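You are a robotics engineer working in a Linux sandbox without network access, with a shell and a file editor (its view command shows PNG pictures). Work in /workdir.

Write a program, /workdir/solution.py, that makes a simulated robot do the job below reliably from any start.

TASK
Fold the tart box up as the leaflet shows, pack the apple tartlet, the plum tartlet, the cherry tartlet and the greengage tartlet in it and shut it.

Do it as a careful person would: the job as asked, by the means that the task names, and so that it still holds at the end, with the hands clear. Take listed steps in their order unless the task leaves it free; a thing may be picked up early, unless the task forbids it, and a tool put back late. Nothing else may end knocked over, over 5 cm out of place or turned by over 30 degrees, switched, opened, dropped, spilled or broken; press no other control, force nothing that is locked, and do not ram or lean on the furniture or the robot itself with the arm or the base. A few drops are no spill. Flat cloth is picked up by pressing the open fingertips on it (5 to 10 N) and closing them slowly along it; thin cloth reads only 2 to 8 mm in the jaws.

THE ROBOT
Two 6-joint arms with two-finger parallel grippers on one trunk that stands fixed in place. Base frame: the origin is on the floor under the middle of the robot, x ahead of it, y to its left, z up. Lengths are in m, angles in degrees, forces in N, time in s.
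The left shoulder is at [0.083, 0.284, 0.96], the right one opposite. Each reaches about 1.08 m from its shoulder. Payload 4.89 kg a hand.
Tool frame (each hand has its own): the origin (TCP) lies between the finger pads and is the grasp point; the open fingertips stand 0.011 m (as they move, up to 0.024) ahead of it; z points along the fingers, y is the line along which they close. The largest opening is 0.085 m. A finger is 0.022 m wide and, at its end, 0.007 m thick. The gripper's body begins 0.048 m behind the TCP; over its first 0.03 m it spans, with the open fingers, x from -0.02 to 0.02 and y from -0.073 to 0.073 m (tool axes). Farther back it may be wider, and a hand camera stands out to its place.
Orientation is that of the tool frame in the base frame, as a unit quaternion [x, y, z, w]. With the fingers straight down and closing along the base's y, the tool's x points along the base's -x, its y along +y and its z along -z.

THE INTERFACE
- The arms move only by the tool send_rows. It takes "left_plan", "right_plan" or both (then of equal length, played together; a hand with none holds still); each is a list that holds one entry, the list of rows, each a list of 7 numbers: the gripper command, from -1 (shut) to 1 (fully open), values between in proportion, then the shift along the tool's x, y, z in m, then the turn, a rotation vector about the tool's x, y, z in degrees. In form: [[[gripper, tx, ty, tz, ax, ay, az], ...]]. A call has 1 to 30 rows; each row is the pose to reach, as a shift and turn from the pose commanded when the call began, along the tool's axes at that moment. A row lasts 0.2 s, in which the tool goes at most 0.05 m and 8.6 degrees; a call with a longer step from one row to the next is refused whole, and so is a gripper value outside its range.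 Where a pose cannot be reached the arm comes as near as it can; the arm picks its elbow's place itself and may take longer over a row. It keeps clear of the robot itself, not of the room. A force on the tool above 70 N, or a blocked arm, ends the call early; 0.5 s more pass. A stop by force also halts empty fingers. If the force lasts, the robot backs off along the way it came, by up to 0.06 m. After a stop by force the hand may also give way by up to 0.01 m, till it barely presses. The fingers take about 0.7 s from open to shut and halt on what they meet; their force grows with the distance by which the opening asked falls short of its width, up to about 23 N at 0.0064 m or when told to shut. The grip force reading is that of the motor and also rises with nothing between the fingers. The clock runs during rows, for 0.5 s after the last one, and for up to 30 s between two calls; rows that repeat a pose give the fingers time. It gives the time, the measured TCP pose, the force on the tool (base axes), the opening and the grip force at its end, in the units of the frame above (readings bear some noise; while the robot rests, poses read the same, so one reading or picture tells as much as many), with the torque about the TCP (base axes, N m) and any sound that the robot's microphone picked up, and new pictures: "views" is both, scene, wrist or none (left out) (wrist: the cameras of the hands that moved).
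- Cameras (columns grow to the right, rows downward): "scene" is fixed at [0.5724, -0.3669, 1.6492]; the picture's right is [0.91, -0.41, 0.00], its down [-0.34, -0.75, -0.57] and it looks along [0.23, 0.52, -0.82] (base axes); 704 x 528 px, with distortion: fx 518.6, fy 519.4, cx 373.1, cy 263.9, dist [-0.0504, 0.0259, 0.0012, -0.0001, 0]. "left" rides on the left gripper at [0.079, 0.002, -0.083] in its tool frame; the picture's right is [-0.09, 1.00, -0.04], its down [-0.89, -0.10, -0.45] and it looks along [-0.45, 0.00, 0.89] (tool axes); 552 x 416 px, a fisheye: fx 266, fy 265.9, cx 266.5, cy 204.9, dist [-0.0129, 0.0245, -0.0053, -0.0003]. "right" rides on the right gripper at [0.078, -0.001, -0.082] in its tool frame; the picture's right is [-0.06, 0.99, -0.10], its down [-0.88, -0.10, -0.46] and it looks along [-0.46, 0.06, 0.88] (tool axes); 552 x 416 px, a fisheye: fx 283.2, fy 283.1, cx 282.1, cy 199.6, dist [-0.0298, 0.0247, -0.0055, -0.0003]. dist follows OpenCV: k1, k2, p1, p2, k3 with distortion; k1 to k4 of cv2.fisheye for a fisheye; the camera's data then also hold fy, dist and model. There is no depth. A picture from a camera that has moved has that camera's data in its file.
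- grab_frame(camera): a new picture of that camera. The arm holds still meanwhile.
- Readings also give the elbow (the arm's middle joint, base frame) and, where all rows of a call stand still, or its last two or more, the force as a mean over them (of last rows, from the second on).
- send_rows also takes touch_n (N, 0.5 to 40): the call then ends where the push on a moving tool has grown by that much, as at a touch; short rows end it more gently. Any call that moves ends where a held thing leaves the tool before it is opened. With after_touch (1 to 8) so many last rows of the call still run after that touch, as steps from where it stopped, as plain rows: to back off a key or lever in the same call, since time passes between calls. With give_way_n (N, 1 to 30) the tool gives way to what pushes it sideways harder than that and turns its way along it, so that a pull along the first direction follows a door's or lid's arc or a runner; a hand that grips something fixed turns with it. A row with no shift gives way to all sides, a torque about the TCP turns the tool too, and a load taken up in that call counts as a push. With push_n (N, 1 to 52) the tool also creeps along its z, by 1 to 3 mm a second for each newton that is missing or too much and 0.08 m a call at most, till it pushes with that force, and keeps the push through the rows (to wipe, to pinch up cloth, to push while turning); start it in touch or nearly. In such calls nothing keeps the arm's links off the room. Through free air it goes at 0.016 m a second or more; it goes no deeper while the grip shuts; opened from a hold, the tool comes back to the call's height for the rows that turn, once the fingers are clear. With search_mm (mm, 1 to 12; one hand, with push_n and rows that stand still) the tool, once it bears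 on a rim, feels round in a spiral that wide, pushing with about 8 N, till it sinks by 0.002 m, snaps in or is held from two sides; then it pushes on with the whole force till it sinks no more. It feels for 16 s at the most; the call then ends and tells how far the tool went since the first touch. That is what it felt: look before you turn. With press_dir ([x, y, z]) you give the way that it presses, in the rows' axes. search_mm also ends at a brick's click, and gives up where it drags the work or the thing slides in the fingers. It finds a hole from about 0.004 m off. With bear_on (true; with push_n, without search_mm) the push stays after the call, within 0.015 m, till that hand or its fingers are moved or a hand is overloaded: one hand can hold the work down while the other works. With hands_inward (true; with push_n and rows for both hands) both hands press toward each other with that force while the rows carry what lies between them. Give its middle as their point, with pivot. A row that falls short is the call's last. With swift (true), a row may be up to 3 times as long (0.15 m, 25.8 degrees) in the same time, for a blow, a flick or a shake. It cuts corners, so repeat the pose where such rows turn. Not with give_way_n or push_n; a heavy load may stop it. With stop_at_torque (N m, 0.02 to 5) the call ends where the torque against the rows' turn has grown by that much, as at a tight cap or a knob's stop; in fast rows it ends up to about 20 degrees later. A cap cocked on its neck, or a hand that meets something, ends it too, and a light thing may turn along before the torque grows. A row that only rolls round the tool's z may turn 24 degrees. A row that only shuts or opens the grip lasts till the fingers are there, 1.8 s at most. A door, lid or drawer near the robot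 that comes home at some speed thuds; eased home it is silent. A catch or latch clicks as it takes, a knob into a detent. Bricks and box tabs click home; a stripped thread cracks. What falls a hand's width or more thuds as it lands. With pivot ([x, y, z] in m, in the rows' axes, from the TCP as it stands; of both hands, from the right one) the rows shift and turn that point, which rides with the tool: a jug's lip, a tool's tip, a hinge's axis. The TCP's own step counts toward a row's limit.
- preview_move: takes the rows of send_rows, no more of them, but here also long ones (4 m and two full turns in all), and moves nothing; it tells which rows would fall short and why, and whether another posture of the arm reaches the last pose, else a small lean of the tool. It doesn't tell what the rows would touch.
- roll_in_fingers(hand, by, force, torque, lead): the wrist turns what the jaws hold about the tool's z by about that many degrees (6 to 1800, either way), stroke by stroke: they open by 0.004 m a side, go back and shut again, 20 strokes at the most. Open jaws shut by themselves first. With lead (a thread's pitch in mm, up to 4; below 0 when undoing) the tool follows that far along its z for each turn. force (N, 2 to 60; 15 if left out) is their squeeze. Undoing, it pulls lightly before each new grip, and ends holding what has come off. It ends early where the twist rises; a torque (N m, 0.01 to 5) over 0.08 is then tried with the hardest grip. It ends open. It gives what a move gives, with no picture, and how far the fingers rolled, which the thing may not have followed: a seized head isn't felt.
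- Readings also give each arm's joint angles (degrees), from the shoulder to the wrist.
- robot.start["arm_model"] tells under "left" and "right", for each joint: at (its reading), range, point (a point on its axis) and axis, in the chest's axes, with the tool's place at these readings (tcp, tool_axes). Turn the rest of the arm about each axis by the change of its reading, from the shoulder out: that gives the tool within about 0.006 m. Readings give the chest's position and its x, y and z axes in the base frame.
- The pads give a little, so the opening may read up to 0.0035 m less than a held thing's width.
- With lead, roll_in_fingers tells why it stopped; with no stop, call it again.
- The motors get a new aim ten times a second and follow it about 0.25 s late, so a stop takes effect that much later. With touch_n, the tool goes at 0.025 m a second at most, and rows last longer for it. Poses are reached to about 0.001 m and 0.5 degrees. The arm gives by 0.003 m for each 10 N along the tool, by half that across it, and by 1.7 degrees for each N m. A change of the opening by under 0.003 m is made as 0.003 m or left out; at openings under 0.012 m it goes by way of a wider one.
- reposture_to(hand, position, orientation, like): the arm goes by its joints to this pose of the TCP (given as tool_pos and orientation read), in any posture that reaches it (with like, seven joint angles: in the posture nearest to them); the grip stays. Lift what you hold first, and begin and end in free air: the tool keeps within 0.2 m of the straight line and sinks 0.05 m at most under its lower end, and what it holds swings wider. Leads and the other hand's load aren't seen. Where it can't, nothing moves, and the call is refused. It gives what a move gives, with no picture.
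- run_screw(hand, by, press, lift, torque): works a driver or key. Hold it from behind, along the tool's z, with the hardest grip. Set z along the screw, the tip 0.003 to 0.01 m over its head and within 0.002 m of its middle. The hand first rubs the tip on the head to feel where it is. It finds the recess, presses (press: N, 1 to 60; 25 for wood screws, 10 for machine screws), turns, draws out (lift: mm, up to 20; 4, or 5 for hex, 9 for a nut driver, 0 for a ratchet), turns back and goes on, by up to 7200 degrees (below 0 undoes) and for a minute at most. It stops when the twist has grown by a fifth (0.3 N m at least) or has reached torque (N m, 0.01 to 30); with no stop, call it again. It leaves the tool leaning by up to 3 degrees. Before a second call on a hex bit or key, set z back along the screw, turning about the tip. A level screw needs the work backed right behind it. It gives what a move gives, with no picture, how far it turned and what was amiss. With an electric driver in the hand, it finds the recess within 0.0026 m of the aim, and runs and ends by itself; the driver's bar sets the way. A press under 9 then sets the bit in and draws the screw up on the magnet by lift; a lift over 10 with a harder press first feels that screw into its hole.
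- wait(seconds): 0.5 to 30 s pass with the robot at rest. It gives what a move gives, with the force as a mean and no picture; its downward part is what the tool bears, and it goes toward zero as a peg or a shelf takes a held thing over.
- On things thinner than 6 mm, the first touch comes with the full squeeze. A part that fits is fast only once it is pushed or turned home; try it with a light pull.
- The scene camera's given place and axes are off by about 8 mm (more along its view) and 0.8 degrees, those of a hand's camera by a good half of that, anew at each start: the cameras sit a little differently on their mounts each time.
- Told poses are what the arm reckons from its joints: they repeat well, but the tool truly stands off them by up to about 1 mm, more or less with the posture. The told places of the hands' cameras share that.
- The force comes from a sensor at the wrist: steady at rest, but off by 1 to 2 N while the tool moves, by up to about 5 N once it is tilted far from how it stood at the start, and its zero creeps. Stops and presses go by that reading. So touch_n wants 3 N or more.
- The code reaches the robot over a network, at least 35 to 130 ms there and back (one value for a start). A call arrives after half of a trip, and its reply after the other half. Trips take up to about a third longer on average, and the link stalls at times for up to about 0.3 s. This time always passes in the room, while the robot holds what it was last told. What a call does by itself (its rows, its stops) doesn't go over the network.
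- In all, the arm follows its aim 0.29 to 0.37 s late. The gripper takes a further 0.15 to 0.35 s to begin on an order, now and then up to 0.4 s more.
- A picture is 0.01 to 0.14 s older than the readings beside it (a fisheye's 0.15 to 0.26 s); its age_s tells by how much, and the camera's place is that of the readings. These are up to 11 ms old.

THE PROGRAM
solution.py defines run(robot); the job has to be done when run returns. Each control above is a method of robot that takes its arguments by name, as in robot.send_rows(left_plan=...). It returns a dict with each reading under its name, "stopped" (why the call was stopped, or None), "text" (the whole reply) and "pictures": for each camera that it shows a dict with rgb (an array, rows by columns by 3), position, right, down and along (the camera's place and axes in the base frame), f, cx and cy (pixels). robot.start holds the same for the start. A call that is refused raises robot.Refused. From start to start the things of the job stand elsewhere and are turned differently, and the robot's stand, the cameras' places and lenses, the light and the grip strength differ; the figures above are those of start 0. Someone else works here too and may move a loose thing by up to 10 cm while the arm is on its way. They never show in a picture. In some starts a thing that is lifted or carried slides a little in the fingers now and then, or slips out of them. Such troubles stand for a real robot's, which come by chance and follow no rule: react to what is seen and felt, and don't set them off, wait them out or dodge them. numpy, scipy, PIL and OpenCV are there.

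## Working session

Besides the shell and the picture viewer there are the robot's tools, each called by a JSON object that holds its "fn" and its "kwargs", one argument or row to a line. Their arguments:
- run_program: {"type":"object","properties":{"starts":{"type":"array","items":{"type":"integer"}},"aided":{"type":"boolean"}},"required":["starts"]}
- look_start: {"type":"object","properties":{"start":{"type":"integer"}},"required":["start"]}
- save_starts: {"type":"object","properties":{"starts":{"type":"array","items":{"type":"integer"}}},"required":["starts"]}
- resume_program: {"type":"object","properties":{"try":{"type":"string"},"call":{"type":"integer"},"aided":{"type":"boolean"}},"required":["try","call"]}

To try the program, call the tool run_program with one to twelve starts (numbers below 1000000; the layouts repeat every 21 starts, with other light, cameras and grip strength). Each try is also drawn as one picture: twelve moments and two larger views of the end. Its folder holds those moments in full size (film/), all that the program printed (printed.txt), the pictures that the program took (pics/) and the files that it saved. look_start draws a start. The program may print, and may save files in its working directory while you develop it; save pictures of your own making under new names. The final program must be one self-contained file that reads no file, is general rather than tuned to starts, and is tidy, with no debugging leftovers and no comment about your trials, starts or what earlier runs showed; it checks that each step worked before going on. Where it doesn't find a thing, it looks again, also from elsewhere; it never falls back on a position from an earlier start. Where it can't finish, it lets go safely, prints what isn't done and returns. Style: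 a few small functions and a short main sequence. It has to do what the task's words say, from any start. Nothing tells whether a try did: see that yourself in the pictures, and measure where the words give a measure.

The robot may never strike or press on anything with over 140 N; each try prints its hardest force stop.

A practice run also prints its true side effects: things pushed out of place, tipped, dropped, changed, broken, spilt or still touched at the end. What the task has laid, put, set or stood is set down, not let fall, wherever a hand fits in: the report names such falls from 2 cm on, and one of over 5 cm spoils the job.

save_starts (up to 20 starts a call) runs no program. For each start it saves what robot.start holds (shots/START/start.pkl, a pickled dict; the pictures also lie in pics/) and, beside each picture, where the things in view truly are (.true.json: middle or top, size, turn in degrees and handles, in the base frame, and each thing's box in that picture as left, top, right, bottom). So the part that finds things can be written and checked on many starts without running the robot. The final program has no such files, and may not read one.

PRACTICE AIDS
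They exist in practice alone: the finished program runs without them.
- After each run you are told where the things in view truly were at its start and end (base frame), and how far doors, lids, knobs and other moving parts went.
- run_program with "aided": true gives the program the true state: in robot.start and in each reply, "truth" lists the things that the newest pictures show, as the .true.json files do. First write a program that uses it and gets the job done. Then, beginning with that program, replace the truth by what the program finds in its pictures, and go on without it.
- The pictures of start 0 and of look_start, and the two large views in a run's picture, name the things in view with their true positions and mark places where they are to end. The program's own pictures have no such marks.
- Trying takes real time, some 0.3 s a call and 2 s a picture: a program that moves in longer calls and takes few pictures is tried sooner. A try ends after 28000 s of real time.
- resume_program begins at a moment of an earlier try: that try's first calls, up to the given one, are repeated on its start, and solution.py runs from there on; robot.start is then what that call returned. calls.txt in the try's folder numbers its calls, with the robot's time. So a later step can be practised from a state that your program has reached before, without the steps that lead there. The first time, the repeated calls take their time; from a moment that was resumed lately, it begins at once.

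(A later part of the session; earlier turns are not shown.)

View /workdir/pics/a.png

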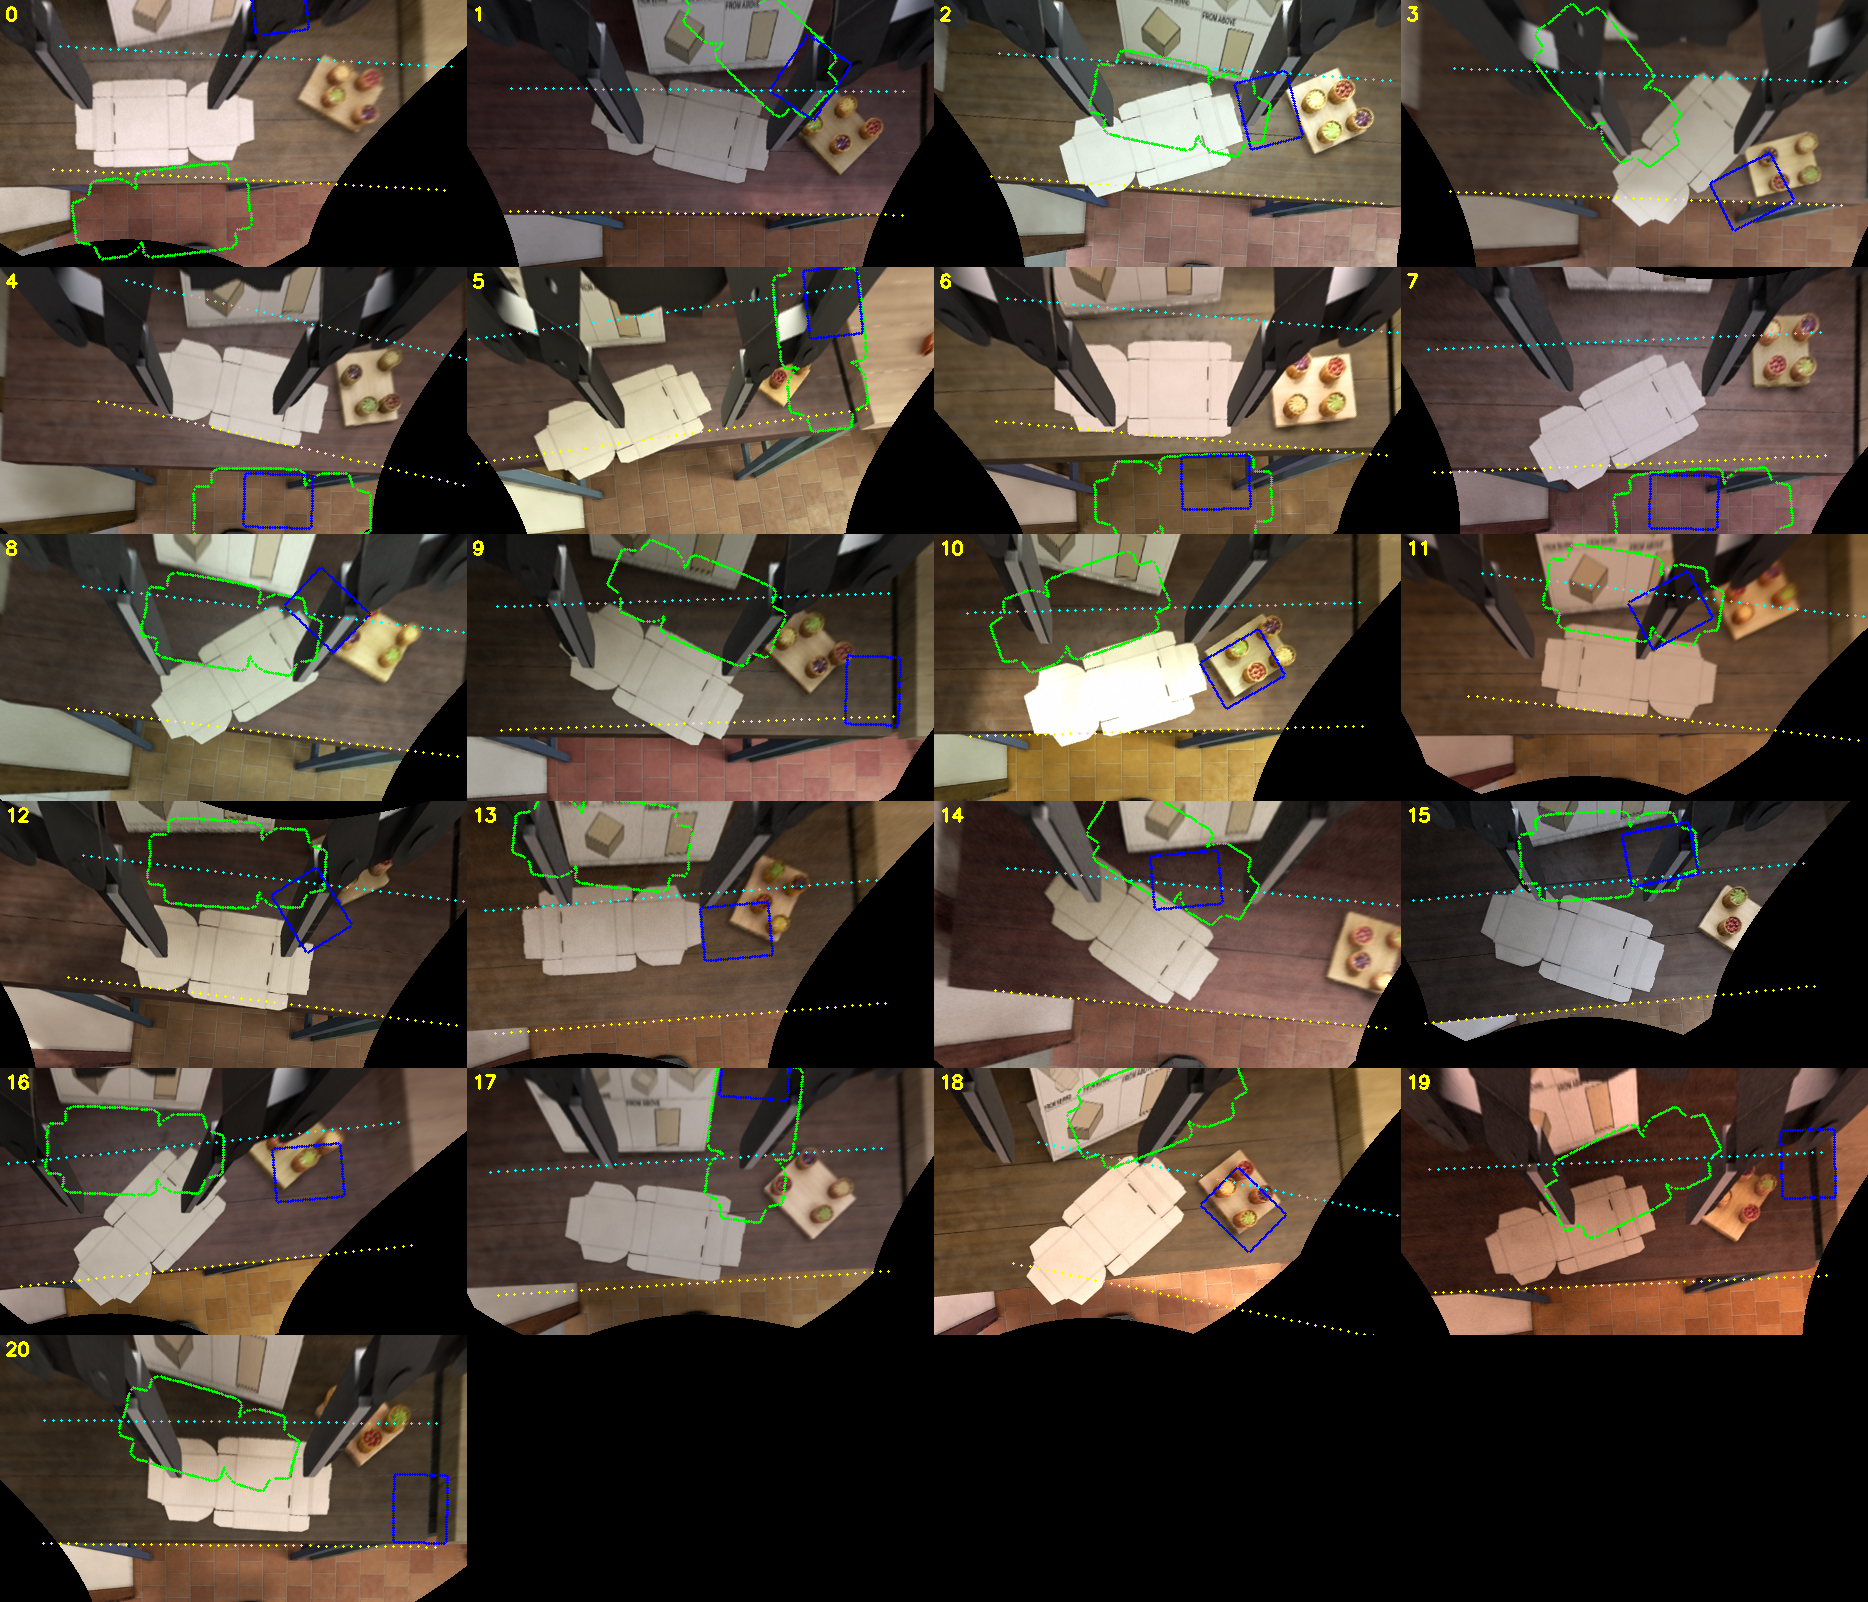

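```bash
cd /workdir && ls && ls src dev && cat src/a_head.py && cat src/c_view.py && cat dev/t1.py && cat dev/shots.py
```

```text
dev
pics
runs
shots
solution.py
src
start0
dev:
cam.py
e1.py
e10.py
e11.py
e12.py
e13.py
e14.py
e2.py
e3.py
e4.py
e5.py
e6.py
e7.py
e8.py
e9.py
last.py
layouts0.pkl
lib0.py
out.sh
prim.py
shots.py
t1.py
util.py

src:
a_head.py
c_view.py
"""Folds a tart box from its flat blank, packs four tartlets in it and shuts it.

Lengths are in mm, angles in degrees and forces in N. The box's frame has its origin on the table
under the middle of the base, with y toward the lid. A hand's pose is six numbers: the place of
the fingertips, the bearing of the hand's camera, and the lean of the wrist toward x and y.
"""
import cv2
import numpy as np
from scipy.ndimage import gaussian_filter, gaussian_filter1d, map_coordinates
from scipy.optimize import least_squares
from scipy.spatial.transform import Rotation

UP = np.array([0.0, 0.0, 1.0])
CARD = 3.0


class Trouble(Exception):
    """A step could not be done."""


# ---------------------------------------------------------------- geometry

def sin(degrees):
    return np.sin(np.radians(degrees))


def cos(degrees):
    return np.cos(np.radians(degrees))


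def heading(degrees):
    return np.array([cos(degrees), sin(degrees)])


def turn(vector):
    return Rotation.from_rotvec(vector, degrees=True).as_matrix()


class Frame:
    """An upright frame on the table."""

    def __init__(self, x, y, z, yaw):
        self.origin = np.array([x, y, z], float)
        self.yaw = (yaw + 180) % 360 - 180
        self.axes = turn(UP * yaw)

    def world(self, points):
        return np.asarray(points) @ self.axes.T + self.origin

    def local(self, points):
        return (np.asarray(points) - self.origin) @ self.axes

    def at(self, x, y, yaw=0):
        return Frame(*self.world([x, y, 0]), self.yaw + yaw)

    def pose(self, x, y, z, camera, lean_x=0, lean_y=0):
        lean = self.axes[:2, :2] @ [lean_x, lean_y]
        return np.r_[self.world([x, y, z]), (camera + self.yaw) % 360, lean]


def trace(corners, z, spacing=5):
    """Points along an anticlockwise outline, with their outward normals."""
    points, normals = [], []
    for a, b in zip(np.array(corners[:-1], float), np.array(corners[1:], float)):
        length = np.linalg.norm(b - a)
        count = int(length / spacing)
        for share in np.arange(1, count) / max(count, 1):
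            points.append([*(a + (b - a) * share), z])
            normals.append([(b - a)[1] / length, (a - b)[0] / length, 0])
    return np.array([points, normals])


def mirrored(half):
    return [(-x, y) for x, y in half[::-1]] + half


FRONT_EDGE = [(27, -190.5), (27, -193.5), (60, -193.5), (60, -190.5), (73.5, -190.5), (76.5, -142)]
SIDE_EDGE = [(81.5, -140), (118, -140), (128.5, -121), (128.5, -81), (130, -81), (130, 81), (128.5, 81),
             (128.5, 121), (118, 140), (81.5, 140)]
LID_EDGE = [(75, 141), (91, 148), (100, 158), (109, 172), (117.5, 189), (117.5, 271), (75, 286), (70, 293),
            (58.5, 337)]
HALF = FRONT_EDGE + SIDE_EDGE + LID_EDGE
BLANK = trace(HALF[-1:] + mirrored(HALF), CARD)
BOARD = trace([(80, 102)] + mirrored([(80, -102), (80, 102)]), 12)


# ---------------------------------------------------------------- seeing

class View:
    """One picture from a hand's fisheye camera."""

    def __init__(self, picture, hand):
        self.picture, self.hand = picture, hand

    def camera(self):
        """The camera's place and axes, with the error of its mount taken out."""
        axes = np.array([self.picture[name] for name in ("right", "down", "along")]).T
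        place = np.array(self.picture["position"]) * 1000 + axes @ self.hand.mount[:3]
        return place, axes @ turn(self.hand.mount[3:])

    def rays(self, points):
        place, axes = self.camera()
        return (points - place) @ axes

    def colours(self, points):
        """The colours seen at these points; NaN outside the picture."""
        picture = self.picture
        x, y, z = np.moveaxis(self.rays(points), -1, 0)
        radius = np.hypot(x, y) + 1e-9
        angle = np.arctan2(radius, z)
        scale = angle * np.polyval([*picture["dist"][::-1], 1], angle ** 2) / radius
        scale[angle > 1.1] = 1e6
        pixel = [picture["cy"] + picture["fy"] * y * scale, picture["cx"] + picture["f"] * x * scale]
        planes = np.moveaxis(picture["rgb"], -1, 0).astype(np.float32)
        return np.stack([map_coordinates(p, pixel, order=1, cval=np.nan) for p in planes], -1)


def grid(x_range, y_range, z, step):
    x, y = np.meshgrid(np.arange(*x_range, step), np.arange(*y_range, step), indexing="ij")
    return np.stack([x, y, np.full(x.shape, z)], -1).astype(float)


def brightness(colours):
    return np.log(colours.mean(-1) + 8)


def slopes(image, blur):
    """The picture's gradient, with strong edges counting no more than clear ones."""
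    slope = np.nan_to_num([gaussian_filter(image, blur, order) for order in ((1, 0), (0, 1))]) * blur
    return np.moveaxis(slope / np.sqrt((slope ** 2).sum(0) + 0.1 ** 2), 0, -1)


def search(views, outline, table_z, y_range, yaws):
    """Where on the table a light shape with this outline fits best."""
    step = 4
    cells = grid((300, 1300), y_range, table_z + outline[0, 0, 2], step)
    field = sum(slopes(brightness(view.colours(cells)), 1.5) for view in views).astype(np.float32)
    size = int(np.linalg.norm(outline[0, :, :2], axis=1).max() / step) + 1
    best = (-np.inf, None)
    for yaw in yaws:
        points, normals = outline[:, :, :2] @ turn(UP * yaw)[:2, :2].T
        kernel = np.zeros((2 * size + 1, 2 * size + 1, 2), np.float32)
        np.add.at(kernel, tuple(np.round(points / step).astype(int).T + size), normals)
        score = sum(cv2.filter2D(field[..., k], -1, kernel[..., k], borderType=cv2.BORDER_CONSTANT)
                    for k in (0, 1))
        if score.max() > best[0]:
            best = (score.max(), Frame(*cells.reshape(-1, 3)[score.argmax(), :2], table_z, yaw))
    return best[1]


def edges(view, frame, outline, span):
    """For each point of the outline, the nearest step from light to dark, and whether it is clear."""
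    offsets = np.arange(-span - 3, span + 3.1, 0.25)
    lines = frame.world(outline[0][:, None] + offsets[:, None] * outline[1][:, None])
    grey = (view.colours(lines).mean(-1) + 8) ** 1.5
    fall = np.nan_to_num(-gaussian_filter1d(grey, 4, axis=1, order=1))[:, 12:-12]
    rows, at = np.arange(len(fall)), fall.argmax(1) + 12
    clear = (grey[rows, at - 12] > 1.5 * grey[rows, at + 12]) & (np.abs(offsets[at]) < span)
    return lines[rows, at], clear


def fit(views, frame, outline, spans=(14, 5, 3), calibrate=False):
    """Fits the outline to the pictures; returns its frame and the share of it that was seen.

    With calibrate, the errors of the cameras' mounts are fitted too."""
    hands = list(dict.fromkeys(view.hand for view in views)) if calibrate else []

    def misses(values):
        trial = Frame(*values[:2], frame.origin[2], values[2])
        for hand, mount in zip(hands, values[4:].reshape(-1, 6)):
            hand.mount = mount
        found = []
        for view, (rays, clear) in zip(views, sightings):
            place, axes = view.camera()
            place, rays = trial.local(place), rays @ axes.T @ trial.axes
            hits = place + rays * ((outline[0, :, 2] - place[2]) / rays[:, 2])[:, None]
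            found.append((((hits - outline[0]) * outline[1]).sum(1) - values[3])[clear])
        return np.concatenate(found + [values[3:4], values[4:] * np.tile([0.2] * 3 + [2.0] * 3, len(hands))])

    for span in spans:
        sightings = [edges(view, frame, outline, span) for view in views]
        sightings = [(view.rays(points), clear) for view, (points, clear) in zip(views, sightings)]
        start = np.concatenate([frame.origin[:2], [frame.yaw, 0]] + [hand.mount for hand in hands])
        values = least_squares(misses, start, loss="cauchy", f_scale=span / 4).x
        share = ((np.abs(misses(values)) < 2).sum() - len(values) + 3) / (outline.shape[1] * len(views))
        frame = Frame(*values[:2], frame.origin[2], values[2])
    return frame, share


def find_table_edge(views, blank):
    """A frame on the table's near edge, with x pointing onto the table."""
    best = (-np.inf, None)
    for yaw in np.arange(-14, 14.1, 0.5):
        frame = Frame(0, 150, blank.origin[2], yaw)
        cells = frame.world(grid((480, 760), (-450, 350), 0, 3))
        off_blank = (np.abs(blank.local(cells)[..., :2] - [0, 72]) > [150, 285]).any(-1)
        total = 0
        for view in views:
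            step = gaussian_filter1d(np.log(view.colours(cells) + 8), 2, axis=0, order=1)
            total = total + (np.tanh(np.nan_to_num(step) * 25) * off_blank[..., None]).mean(1)
        score = np.linalg.norm(total, axis=1)
        if score.max() > best[0]:
            best = (score.max(), frame.at(480 + 3 * score.argmax(), 0))
    return best[1]

import sys,time; sys.path.insert(0,'/workdir/dev')
from shots import *
exec(open('/workdir/src/a_head.py').read()+open('/workdir/src/c_view.py').read())
class H: mount=np.zeros(6)
o=[];D={}
for s in range(int(sys.argv[1]),int(sys.argv[2])):
    st=start(s); T=truth(s); b=T['tart box']; z=b['centre'][2]*1000-1.5; t0=time.time()
    V=[View(st['pictures'][c],H()) for c in('left','right')]
    f=search(V,BLANK,740,(-400,900),range(0,360,3)); f.origin[2]=z; f,sh=fit(V,f,BLANK,calibrate=True)
    p=search(V,BOARD,z,(-650,200),range(0,180,5)); p,ps=fit(V,p,BOARD,(10,6)); e=find_table_edge(V,f)
    tp=T.get('pastry board')
    print(s,np.round(f.origin[:2]-np.array(b['centre'][:2])*1000,1),round((f.yaw-b['yaw']+180)%360-180,1),round(sh,2),'board',tp and np.round(p.origin[:2]-np.array(tp['centre'][:2])*1000,1),round(ps,2),'edge',e.origin.round(),e.yaw,round(time.time()-t0,1))
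    D[s]=[(*k.origin,k.yaw) for k in(f,p,e)]
    G=grid((400,1200),(-550,850),z,3)
    im=np.nan_to_num(V[0].colours(G)).astype(np.uint8).copy()
    for P,c in((f.world(BLANK[0]),(0,255,0)),(p.world(BOARD[0]),(0,0,255)),(e.world([[0,y,0] for y in range(-600,600,25)]),(255,255,0)),(e.world([[370,y,0] for y in range(-600,600,25)]),(0,255,255))):
        for q in P: cv2.circle(im,(int((q[1]+550)/3),int((q[0]-400)/3)),1,c,-1)
    im=im[::-1,::-1].copy(); cv2.putText(im,str(s),(5,20),0,.6,(255,255,0),2); o.append(im)
sheet(o,4); pickle.dump(D,open(f'/workdir/dev/layouts{sys.argv[1]}.pkl','wb'))
import pickle,json,glob,numpy as np
def start(s): return pickle.load(open(f'/workdir/shots/{s}/start.pkl','rb'))
def truth(s):
    T={}
    for f in glob.glob(f'/workdir/shots/{s}/pics/*.true.json'):
        t=json.load(open(f)); t=t['things'] if isinstance(t,dict) else t
        T.update({x['name']:x for x in t})
    return T
def sheet(o,n,name='/workdir/pics/a.png'):
    import cv2
    o=[np.clip(i,0,255).astype(np.uint8) for i in o]
    while len(o)%n:o.append(o[0]*0)
    cv2.imwrite(name,np.vstack([np.hstack(o[i:i+n]) for i in range(0,len(o),n)])[:,:,::-1])
```

```bash
cd /workdir && cat dev/lib0.py && cat dev/prim.py
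```

```text
import numpy as np, cv2, pickle, re
from scipy.spatial.transform import Rotation as Rot
np.set_printoptions(precision=4,suppress=True,linewidth=200)
DOWN=np.diag([-1.,1,-1])
X,Y,Z=np.eye(3)
L,Rr='left','right'
def rot(axis,deg):
    a=np.asarray(axis,float); return Rot.from_rotvec(a/np.linalg.norm(a)*np.radians(deg)).as_matrix()
def flat(deg): return np.array([np.cos(np.radians(deg)),np.sin(np.radians(deg)),0])
def ori(cam,lean=0,to=0):
    """camera toward azimuth cam; wrist leaning by lean toward azimuth to"""
    return rot(flat(to+90),lean)@rot(Z,cam-180)@DOWN
def tipz(w): return .024-.055*(1-np.sqrt(1-((w/2-.006)/.056)**2))
class Arms:
    def __init__(s,robot):
        s.r=robot; s.n=0; s.last=robot.start; s.p={}; s.R={}; s.g={}; s.T={}
        for h in(L,Rr):
            s.sync(h); s.g[h]=s.last[h+'_opening']
            if s.g[h]<.002: s.g[h]=0
        s.truth()
    def truth(s):
        s.new={t['name'].replace('tart box ',''):t for t in s.last.get('truth',[])} if not isinstance(s.last.get('truth'),dict) else {t['name'].replace('tart box ',''):t for t in s.last['truth']['things']}
        s.T.update(s.new)
    def meas(s,h): return np.array(s.last[h+'_tool_pos']),Rot.from_quat(s.last[h+'_orientation']).as_matrix()
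    def sync(s,h): s.p[h],s.R[h]=s.meas(h)
    def F(s,h): return np.array(s.last[h+'_wrist_force'])
    def tip(s,h): return s.p[h]+s.R[h][:,2]*tipz(s.g[h])
    def mtip(s,h):
        p,R=s.meas(h); return p+R[:,2]*tipz(s.g[h])
    def play(s,plans,step=.045,hold=0,**kw):
        """plans: hand -> list of (tip,R,g), equal lengths"""
        cur={h:(s.tip(h),s.R[h],s.g[h]) for h in plans}; out={h:[] for h in plans}
        for k in range(len(next(iter(plans.values())))):
            n=1; seg={}
            for h in plans:
                p0,R0,g0=cur[h]; w=tuple(plans[h][k])+(None,None); p,R,g=[c if v is None else v for v,c in zip(w[:3],cur[h])]
                p=np.array(p,float); rv=Rot.from_matrix(R0.T@R).as_rotvec(); seg[h]=(p0,R0,p,rv,g); cur[h]=(p,R,g)
                n=int(max(n,np.ceil((np.linalg.norm(p-p0)+abs(tipz(g)-tipz(g0)))/step-1e-6),np.ceil(np.degrees(np.linalg.norm(rv))/8)))
            for h,(p0,R0,p,rv,g) in seg.items():
                for t in np.arange(1,n+1)/n:
                    R=R0@Rot.from_rotvec(rv*t).as_matrix(); out[h].append((p0+(p-p0)*t-R[:,2]*tipz(g),R,g))
        for h in out: out[h]+=[out[h][-1]]*hold
        N=len(out[h])
        for i in range(0,N,30):
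            a={h+'_plan':[[[float(v) for v in(np.clip(g/.0425-1,-1,1),*(s.R[h].T@(p-s.p[h])),*Rot.from_matrix(s.R[h].T@R).as_rotvec(degrees=True))] for p,R,g in out[h][i:i+30]]] for h in out}
            k=dict(kw)
            if i+30<N: k.pop('views',None)
            s.last=s.r.send_rows(**a,**k); s.n+=1; s.truth()
            for h in out: s.p[h],s.R[h],s.g[h]=out[h][i:i+30][-1]
            extra=[l for l in s.last['text'].split('\n') if not re.match(r'(t:|left_|right_|chest|left joints allow|right joints allow)',l)]
            extra=[e[:170] for e in extra if 'as much as was asked' not in e]
            if extra: print('   >',extra)
            if 'passed its limit' in s.last['text']: raise RuntimeError('force stop')
            if s.last['stopped'] or 'short by' in s.last['text']:
                for h in out: s.sync(h)
                break
        return s.last
    def go(s,h,p=None,R=None,g=None,**kw):
        s.play({h:[(p,R,g)]},**kw)
        if 'left the tool' in s.last['text']: s.play({h:[(p,R,g)]},**kw)
        return s.last
    def wait(s,t): s.n+=1; s.last=s.r.wait(seconds=t)
    def path(s,h,W,**kw): return s.play({h:W},**kw)
    def rep(s,tag,h=None):
        o=f"{tag} t={s.last['t']}"
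        for k in([h] if h else (L,Rr)): o+=f" | {k} cmd {s.tip(k)} meas {s.mtip(k)} F {s.F(k)} w {s.last[k+'_opening']}"
        print(o)
    def see(s,tag='',cams=('scene',)):
        N={}
        for c in cams:
            s.n+=1; s.last={**s.last,**s.r.grab_frame(camera=c)}; s.truth(); N.update(s.new)
        b=N.get('tart box')
        print(f'#{s.n}',tag,'BOX',b and (b['centre'],b['yaw'],b['tilt']),' '.join(''.join(w[0] for w in k.split()).upper()+'='+str(v['now']) for k,v in sorted(N.items()) if 'now' in v and abs(v['now'])>.5))
    def box(s):
        b=s.T['tart box']; P=[];Q=[]
        for n,q in {'right side':(.079,0),'left side':(-.079,0),'back wall':(0,.084),'front wall':(0,-.084),'lid':(0,.135),'lid flap':(0,.293),'inner wall':(0,-.142),'wall top':(0,-.135),'left lid wing':(-.0746,.2144),'right lid wing':(.0746,.2144)}.items():
            if n in s.new and abs(s.new[n]['pivot'][2]-b['centre'][2])<.0015: P.append(s.new[n]['pivot'][:2]);Q.append(q)
        P=np.array(P+[b['centre'][:2]])@[1,1j];Q=np.array(Q+[(0,0)])@[1,1j]
        r=np.sum((P-P.mean())*np.conj(Q-Q.mean())); r/=abs(r); o=P.mean()-r*Q.mean()
        return Box(np.array([o.real,o.imag,b['centre'][2]-.0015]),np.degrees(np.angle(r)))
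class Box:
    def __init__(s,o,yaw): s.o=o; s.yaw=yaw; s.R=rot(Z,yaw)
    def __call__(s,x,y,z): return s.o+s.R@np.array([x,y,z])/1000
    def inv(s,p): return np.round(s.R.T@(p-s.o)*1000,1)
    def ori(s,cam,lean=0,to=0): return s.R@ori(cam,lean,to)

import builtins
_LOG=open('log.txt','w')
def print(*a): builtins.print(*a,file=_LOG,flush=True)
def info(A,B,tag,h): print(f'#{A.n}',tag,h,'cmd',B.inv(A.tip(h)),'meas',B.inv(A.mtip(h)),'F',np.round(B.R.T@A.F(h),1),'w',A.last[h+'_opening'],A.last[h+'_gripper_force'])
def low(R,g): return abs(R[2,0])*.011+abs(R[2,1])*(g/2+.007)
def hold(A,B,h,x,y,R,z=3,force=38,g=0):
    p=B(x,y,z)+Z*low(R,g)
    A.go(h,p+Z*.09,R,g); A.go(h,p+Z*.008); A.go(h,p-Z*.002,step=.005); A.go(h,hold=8,push_n=force,bear_on=True,press_dir=[float(v) for v in -R[2]]); A.sync(h); info(A,B,'hold',h)
def free(A,h,dz=.06):
    A.go(h,A.tip(h)+Z*dz,hold=2); A.sync(h)
def lift(A,B,h,hinge,az,length,cam,upto=55,N=17,roll=12,dbg=False):
    u=B.R@flat(az); o=B(*hinge,0); R=B.ori(cam)
    p=o+u*(length+7+4)/1000
    A.go(h,p+Z*.07,R,0); A.go(h,p+Z*.004,hold=2); A.sync(h); A.go(h,p-Z*.001,hold=2)
    press(A,h,-Z,4); A.go(h,A.tip(h)-u*.010,step=.004,hold=2)
    press(A,h,-u,N+2); info(A,B,'edge',h)
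    c=A.tip(h)-u*.007; o=A.mtip(h)-u*(length+7)/1000; r=(c-o)@u; W=[]
    for a in np.arange(0,upto+1,5):
        t=np.radians(a); l=min(roll,a*.5)
        W.append((o+r*(u*np.cos(t)+Z*np.sin(t))+.007*(u*np.cos(np.radians(l))-Z*np.sin(np.radians(l))),B.ori(cam,l,az)))
    A.path(h,W,hold=5); info(A,B,'lifted',h)
    if dbg: A.see()
    if np.linalg.norm(A.F(h))<3: raise RuntimeError('lift failed')
    A.go(h,A.tip(h)+u*.03+Z*.01)
def over(A,B,h,hinge,az,length,cam,a0,a1,wait=5):
    u=B.R@flat(az); o=B(*hinge,1.5)
    def at(a):
        t=np.radians(a)
        if a<=90: x,z=length*np.cos(t)+1.5*np.sin(t)-4*np.clip((70-a)/30,0,1),max(length*np.sin(t)-8,2)
        else: x,z=(length-8)*np.cos(t)+1.5*np.sin(t),(length-8)*np.sin(t)-1.5*np.cos(t)
        return o+(u*(x+7)+Z*z)/1000,B.ori(cam,10*np.clip((90-a)/40,0,1),az)
    s,R=at(a0); s=s+u*((length+14)/1000-(s-o)@u)
    A.go(h,s+Z*.04,R,0); A.go(h,s)
    A.path(h,[at(a) for a in np.linspace(a0,a1,int((a1-a0)/8)+2)],step=.008,hold=2); A.wait(wait); info(A,B,'over',h)
    A.path(h,[at(a) for a in np.linspace(a1,a1*.55,5)]+[(at(a1*.55)[0]+Z*.05,)])
def ear(A,B,h,sx,sy,R,a1=145,z=14,r=42,wait=5):
    def at(a):
        t=np.radians(a); d=np.array([-sx*np.sin(t),sy*np.cos(t),0]); n=np.array([sx*np.cos(t),sy*np.sin(t),0])
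        nb=B.R@n; off=11*abs(nb@R[:,0])+9*abs(nb@R[:,1])+1.5
        return B(*(np.array([sx*81,sy*80.7,z])+d*r+n*off))
    A.go(h,at(-15)+Z*.07,R,0); A.go(h,at(-15))
    A.path(h,[(at(a),) for a in np.linspace(-15,a1,14)],hold=2); A.wait(wait); info(A,B,'ear',h)
    A.path(h,[(at(a),) for a in np.linspace(a1,65,5)]+[(at(65)+Z*.07,)])
def getbox(A,z,cams=('scene',)):
    A.see('',cams); B=A.box(); B.o[2]=z; return B
def press(A,h,d,force,n=6,most=.005):
    for _ in range(n):
        miss=force+A.F(h)@d
        if abs(miss)<1.5: return True
        A.go(h,A.tip(h)+d*np.clip(miss/2500,-most,most),hold=2)
    return False

def jaw(B,y,z,w,lean=0,x=0,cam=180):
    """inner (+y) finger's pad corner at y,z"""
    t=np.radians(lean); return B(x,y-w/2*np.cos(t),z-w/2*np.sin(t)),B.ori(cam,lean,-90),w/1000
def corner(B,y,z,lean=0,x=0):
    t=np.radians(lean); return B(x,y-7*np.cos(t),z-7*np.sin(t)),B.ori(180,lean,-90),0

def dv(a): return np.array([-np.cos(np.radians(a)),np.sin(np.radians(a))])
def chain(fw,wt,iw,s): return np.array([-84,1.5])+51*dv(fw)+7*dv(fw+wt)+s*dv(fw+wt+iw)
def front_up(A,B,h,dbg=False):
    A.go(h,*corner(B,-200,40,12)); A.go(h,*corner(B,-200,4,12))
    def at(a,r): return corner(B,*(np.array([-84,1.5])+r*dv(a)),15)
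    S=[[corner(B,-184,4,12),at(5,99),at(15,97)]+[at(a,96) for a in(25,35,45,55,65,75,85)],
       [corner(B,*chain(78,15,22,30),15),corner(B,*chain(92,15,22,15),15)],
       [corner(B,*chain(92,40,22,15),10)],[corner(B,*chain(92,55,22,22),5),corner(B,-42,54)],[corner(B,-42,38)]]
    for W in S:
        A.path(h,W,step=.008,hold=2); info(A,B,'o',h)
        if dbg: A.see('',(h,))
    A.wait(4); A.path(h,[corner(B,-45,70),corner(B,-80,115)]); A.see('rel',(h,))
def roll(A,B,h,dbg=False):
    def jaws(y,z,w,lean):
        t=np.radians(lean); return B(0,y+w/2*np.cos(t),z+w/2*np.sin(t)),B.ori(180,lean,-90),w/1000
    A.go(h,*jaws(-150,90,85,50)); A.go(h,*jaws(-135,48,85,50))
    S=[[jaws(-110,42,85,50),jaws(-86,36,85,45)],[jaws(-86,18,85,35)]]
    K=np.array([(85,18,35),(65,18,35),(55,18,25),(40,14,10),(25,8,0),(14,7,0)])[::-1]
    for ws in((81,77,73,69,65,61),(57,53,49),(45,41,37,33),(29,25,21,17,13)):
        S.append([jaws(-86,np.interp(w,K[:,0],K[:,1]),w,np.interp(w,K[:,0],K[:,2])) for w in ws for _ in(0,1)])
    for W in S:
        A.path(h,W,step=.008,hold=2); info(A,B,'r',h)
        if dbg: A.see('',(h,))
    A.go(h,B(0,-80.5,7),g=0,hold=6); info(A,B,'pinch',h); A.see('',(h,))
    A.go(h,g=.03,hold=3); A.go(h,B(0,-82,90)); A.see('rel',('scene',h))
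def lcorner(B,y,z,lean=42,x=0):
    t=np.radians(lean); return B(x,y+7*np.cos(t),z-7*np.sin(t)),B.ori(180,lean,90),0
def roll2(A,B,dbg=True):
    free(A,L,.08)
    A.go(L,*lcorner(B,-20,90)); A.go(L,*lcorner(B,-55,80)); A.go(L,*lcorner(B,-55,62),step=.006); info(A,B,'take',L)
    A.go(Rr,A.tip(Rr)+B.R@[0,-.02,.03]); A.see('',(Rr,))
    A.path(Rr,[corner(B,-125,75,42),corner(B,-115,42,42)]); A.go(Rr,*corner(B,-85.5,42,42),step=.008); info(A,B,'back',Rr); A.see('',(Rr,))
    for y,z in((-59,50),(-60,42),(-64,29),(-70,20),(-76,14),(-80,12),(-84,10)):
        A.go(L,*lcorner(B,y,z),step=.004,hold=2); info(A,B,'roll',L); A.see('',(L,))
def onwall(B,fw,wt,iw,s,lean,x=0):
    """closed tip pressing the inner wall's outer face, its front corner over s"""
    a=fw+wt+iw; n=dv(a-90); p=chain(fw,wt,iw,s)+n*(1.5+14*max(0,np.sin(np.radians(a+lean-180))))
    return corner(B,*p,lean,x)
def ev(a): return np.array([np.cos(np.radians(a)),np.sin(np.radians(a))])
def onlid(B,bw,lid,s,x=0,off=0):
    a=bw+lid; e=np.interp(a,[60,180],[30,60])
    d=abs(np.cos(np.radians(a-e)))*7+1.5+off
    return B(x,*(np.array([84,1.5])+51*ev(bw)+s*ev(a)+d*ev(a-90))),B.ori(180,90-e,90),0
def tilted(B,t,z=22):
    Rt=rot(B.R@X,t); o=B(0,-85.5,0); return o+Rt@(B(0,-80.5,z)-o),Rt@B.ori(180),0
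def pinch_front(A,B):
    A.go(Rr,B(0,-80.5,90),B.ori(180),.035); A.go(Rr,B(0,-80.5,22)); A.go(Rr,g=0,hold=4); info(A,B,'pinch',Rr)
def back_up(A,B,dbg=False):
    R=B.ori(270,25,-90); g=B(-79,25,24)
    A.go(Rr,g+Z*.07,R,.03); A.go(Rr,g); A.go(Rr,g=0,hold=4); info(A,B,'pinch',Rr)
    A.go(Rr,g+Z*.04,hold=2)
    RL=B.ori(90,55,180)
    def at(a): return B(-64,*(np.array([84,1.5])+42*ev(a)+12.5*ev(a-90))),RL,0
    A.go(L,B(-135,120,100),RL,0); A.go(L,B(-135,120,16))
    if dbg: A.see('',('scene',L))
    A.go(L,B(-64,120,14)); A.go(Rr,g-Z*.003,step=.008,hold=2); info(A,B,'down',Rr); info(A,B,'',L)
    if dbg: A.see('',('scene',L))
    A.path(L,[at(a) for a in range(45,91,5)],hold=2); A.wait(5); info(A,B,'down',Rr); info(A,B,'',L)
    if dbg: A.see('',('scene',L))
    A.path(L,[at(a) for a in (80,70,60,50,40)]+[(B(-135,125,25),),(B(-150,125,100),)])
    A.go(Rr,g,g=.03,hold=3); A.go(Rr,g+Z*.07)
```

```bash
cd /workdir && sed -i 's/astype(int).T + size), normals)/astype(int).T + size), -normals)/' src/c_view.py && python3 dev/t1.py 0 21
```

```text
0 [0.9 1. ] -0.6 0.81 board None 0.38 edge [660. 156. 738.] 0.5 2.2
1 [-1.7 -1.8] 0.4 0.61 board [ 0.  -0.3] 0.47 edge [558. 165. 746.] 1.5 2.1
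2 [-0.  -4.9] 0.6 0.86 board [-2.  -4.1] 0.71 edge [629. 112. 746.] -3.5 2.0
3 [-4.9 -1.3] -0.0 0.82 board [-5.7 -1.7] 0.54 edge [606. 129. 742.] -2.0 2.0
4 [ 2.7 -2.4] -0.4 0.77 board [-3.8 -0.3] 0.44 edge [600. 129. 732.] -2.0 2.1
5 [ 0.3 -6. ] -0.6 0.84 board None 0.34 edge [705. 218. 736.] 5.5 2.1
6 [ 0.2 -1. ] -0.5 0.81 board [-1.8  0.7] 0.63 edge [642. 167. 736.] 1.5 2.1
7 [ 3.  -2.1] -0.5 0.72 board None 0.26 edge [585. 155. 748.] 0.5 2.0
8 [-0.8 -3.9] -0.6 0.79 board [0.2 5.5] 0.44 edge [616.  96. 732.] -5.0 2.0
9 [ 2.9 -7.8] -0.0 0.9 board [-2.1 -8.3] 0.55 edge [633. 167. 730.] 1.5 2.0
10 [  1.3 -10.2] 0.1 0.84 board None 0.58 edge [606. 161. 740.] 1.0 2.0
11 [-0.1 -5.7] -0.3 0.85 board None 0.44 edge [600. 150. 732.] 0.0 2.1
12 [-2.8 -1.3] -0.2 0.76 board None 0.37 edge [602.  81. 740.] -6.5 2.0
13 [ 0.2 -2.8] -0.2 0.79 board None 0.5 edge [556. 194. 738.] 4.5 2.0
14 [ 1.6 -4. ] -0.6 0.76 board [1.3 4.2] 0.56 edge [579.  94. 732.] -5.5 2.0
15 [ 3.4 -3.9] 0.0 0.78 board None 0.28 edge [590. 191. 748.] 4.0 2.1
16 [-1.1  1.4] 0.4 0.67 board None 0.22 edge [606. 214. 738.] 6.0 2.0
17 [ 1.4 -2.7] -0.2 0.84 board None 0.65 edge [563. 175. 736.] 2.5 2.1
18 [ 2.3 -5.4] -0.2 0.85 board None 0.62 edge [503.  48. 746.] -11.5 2.1
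19 [-3.8 -5.3] 0.1 0.77 board [-8.  -6.6] 0.51 edge [551. 179. 738.] 3.0 2.2
20 [ 2.5 -3.8] 0.2 0.67 board [-0.9 -5.8] 0.39 edge [576. 140. 736.] -1.0 2.1
```

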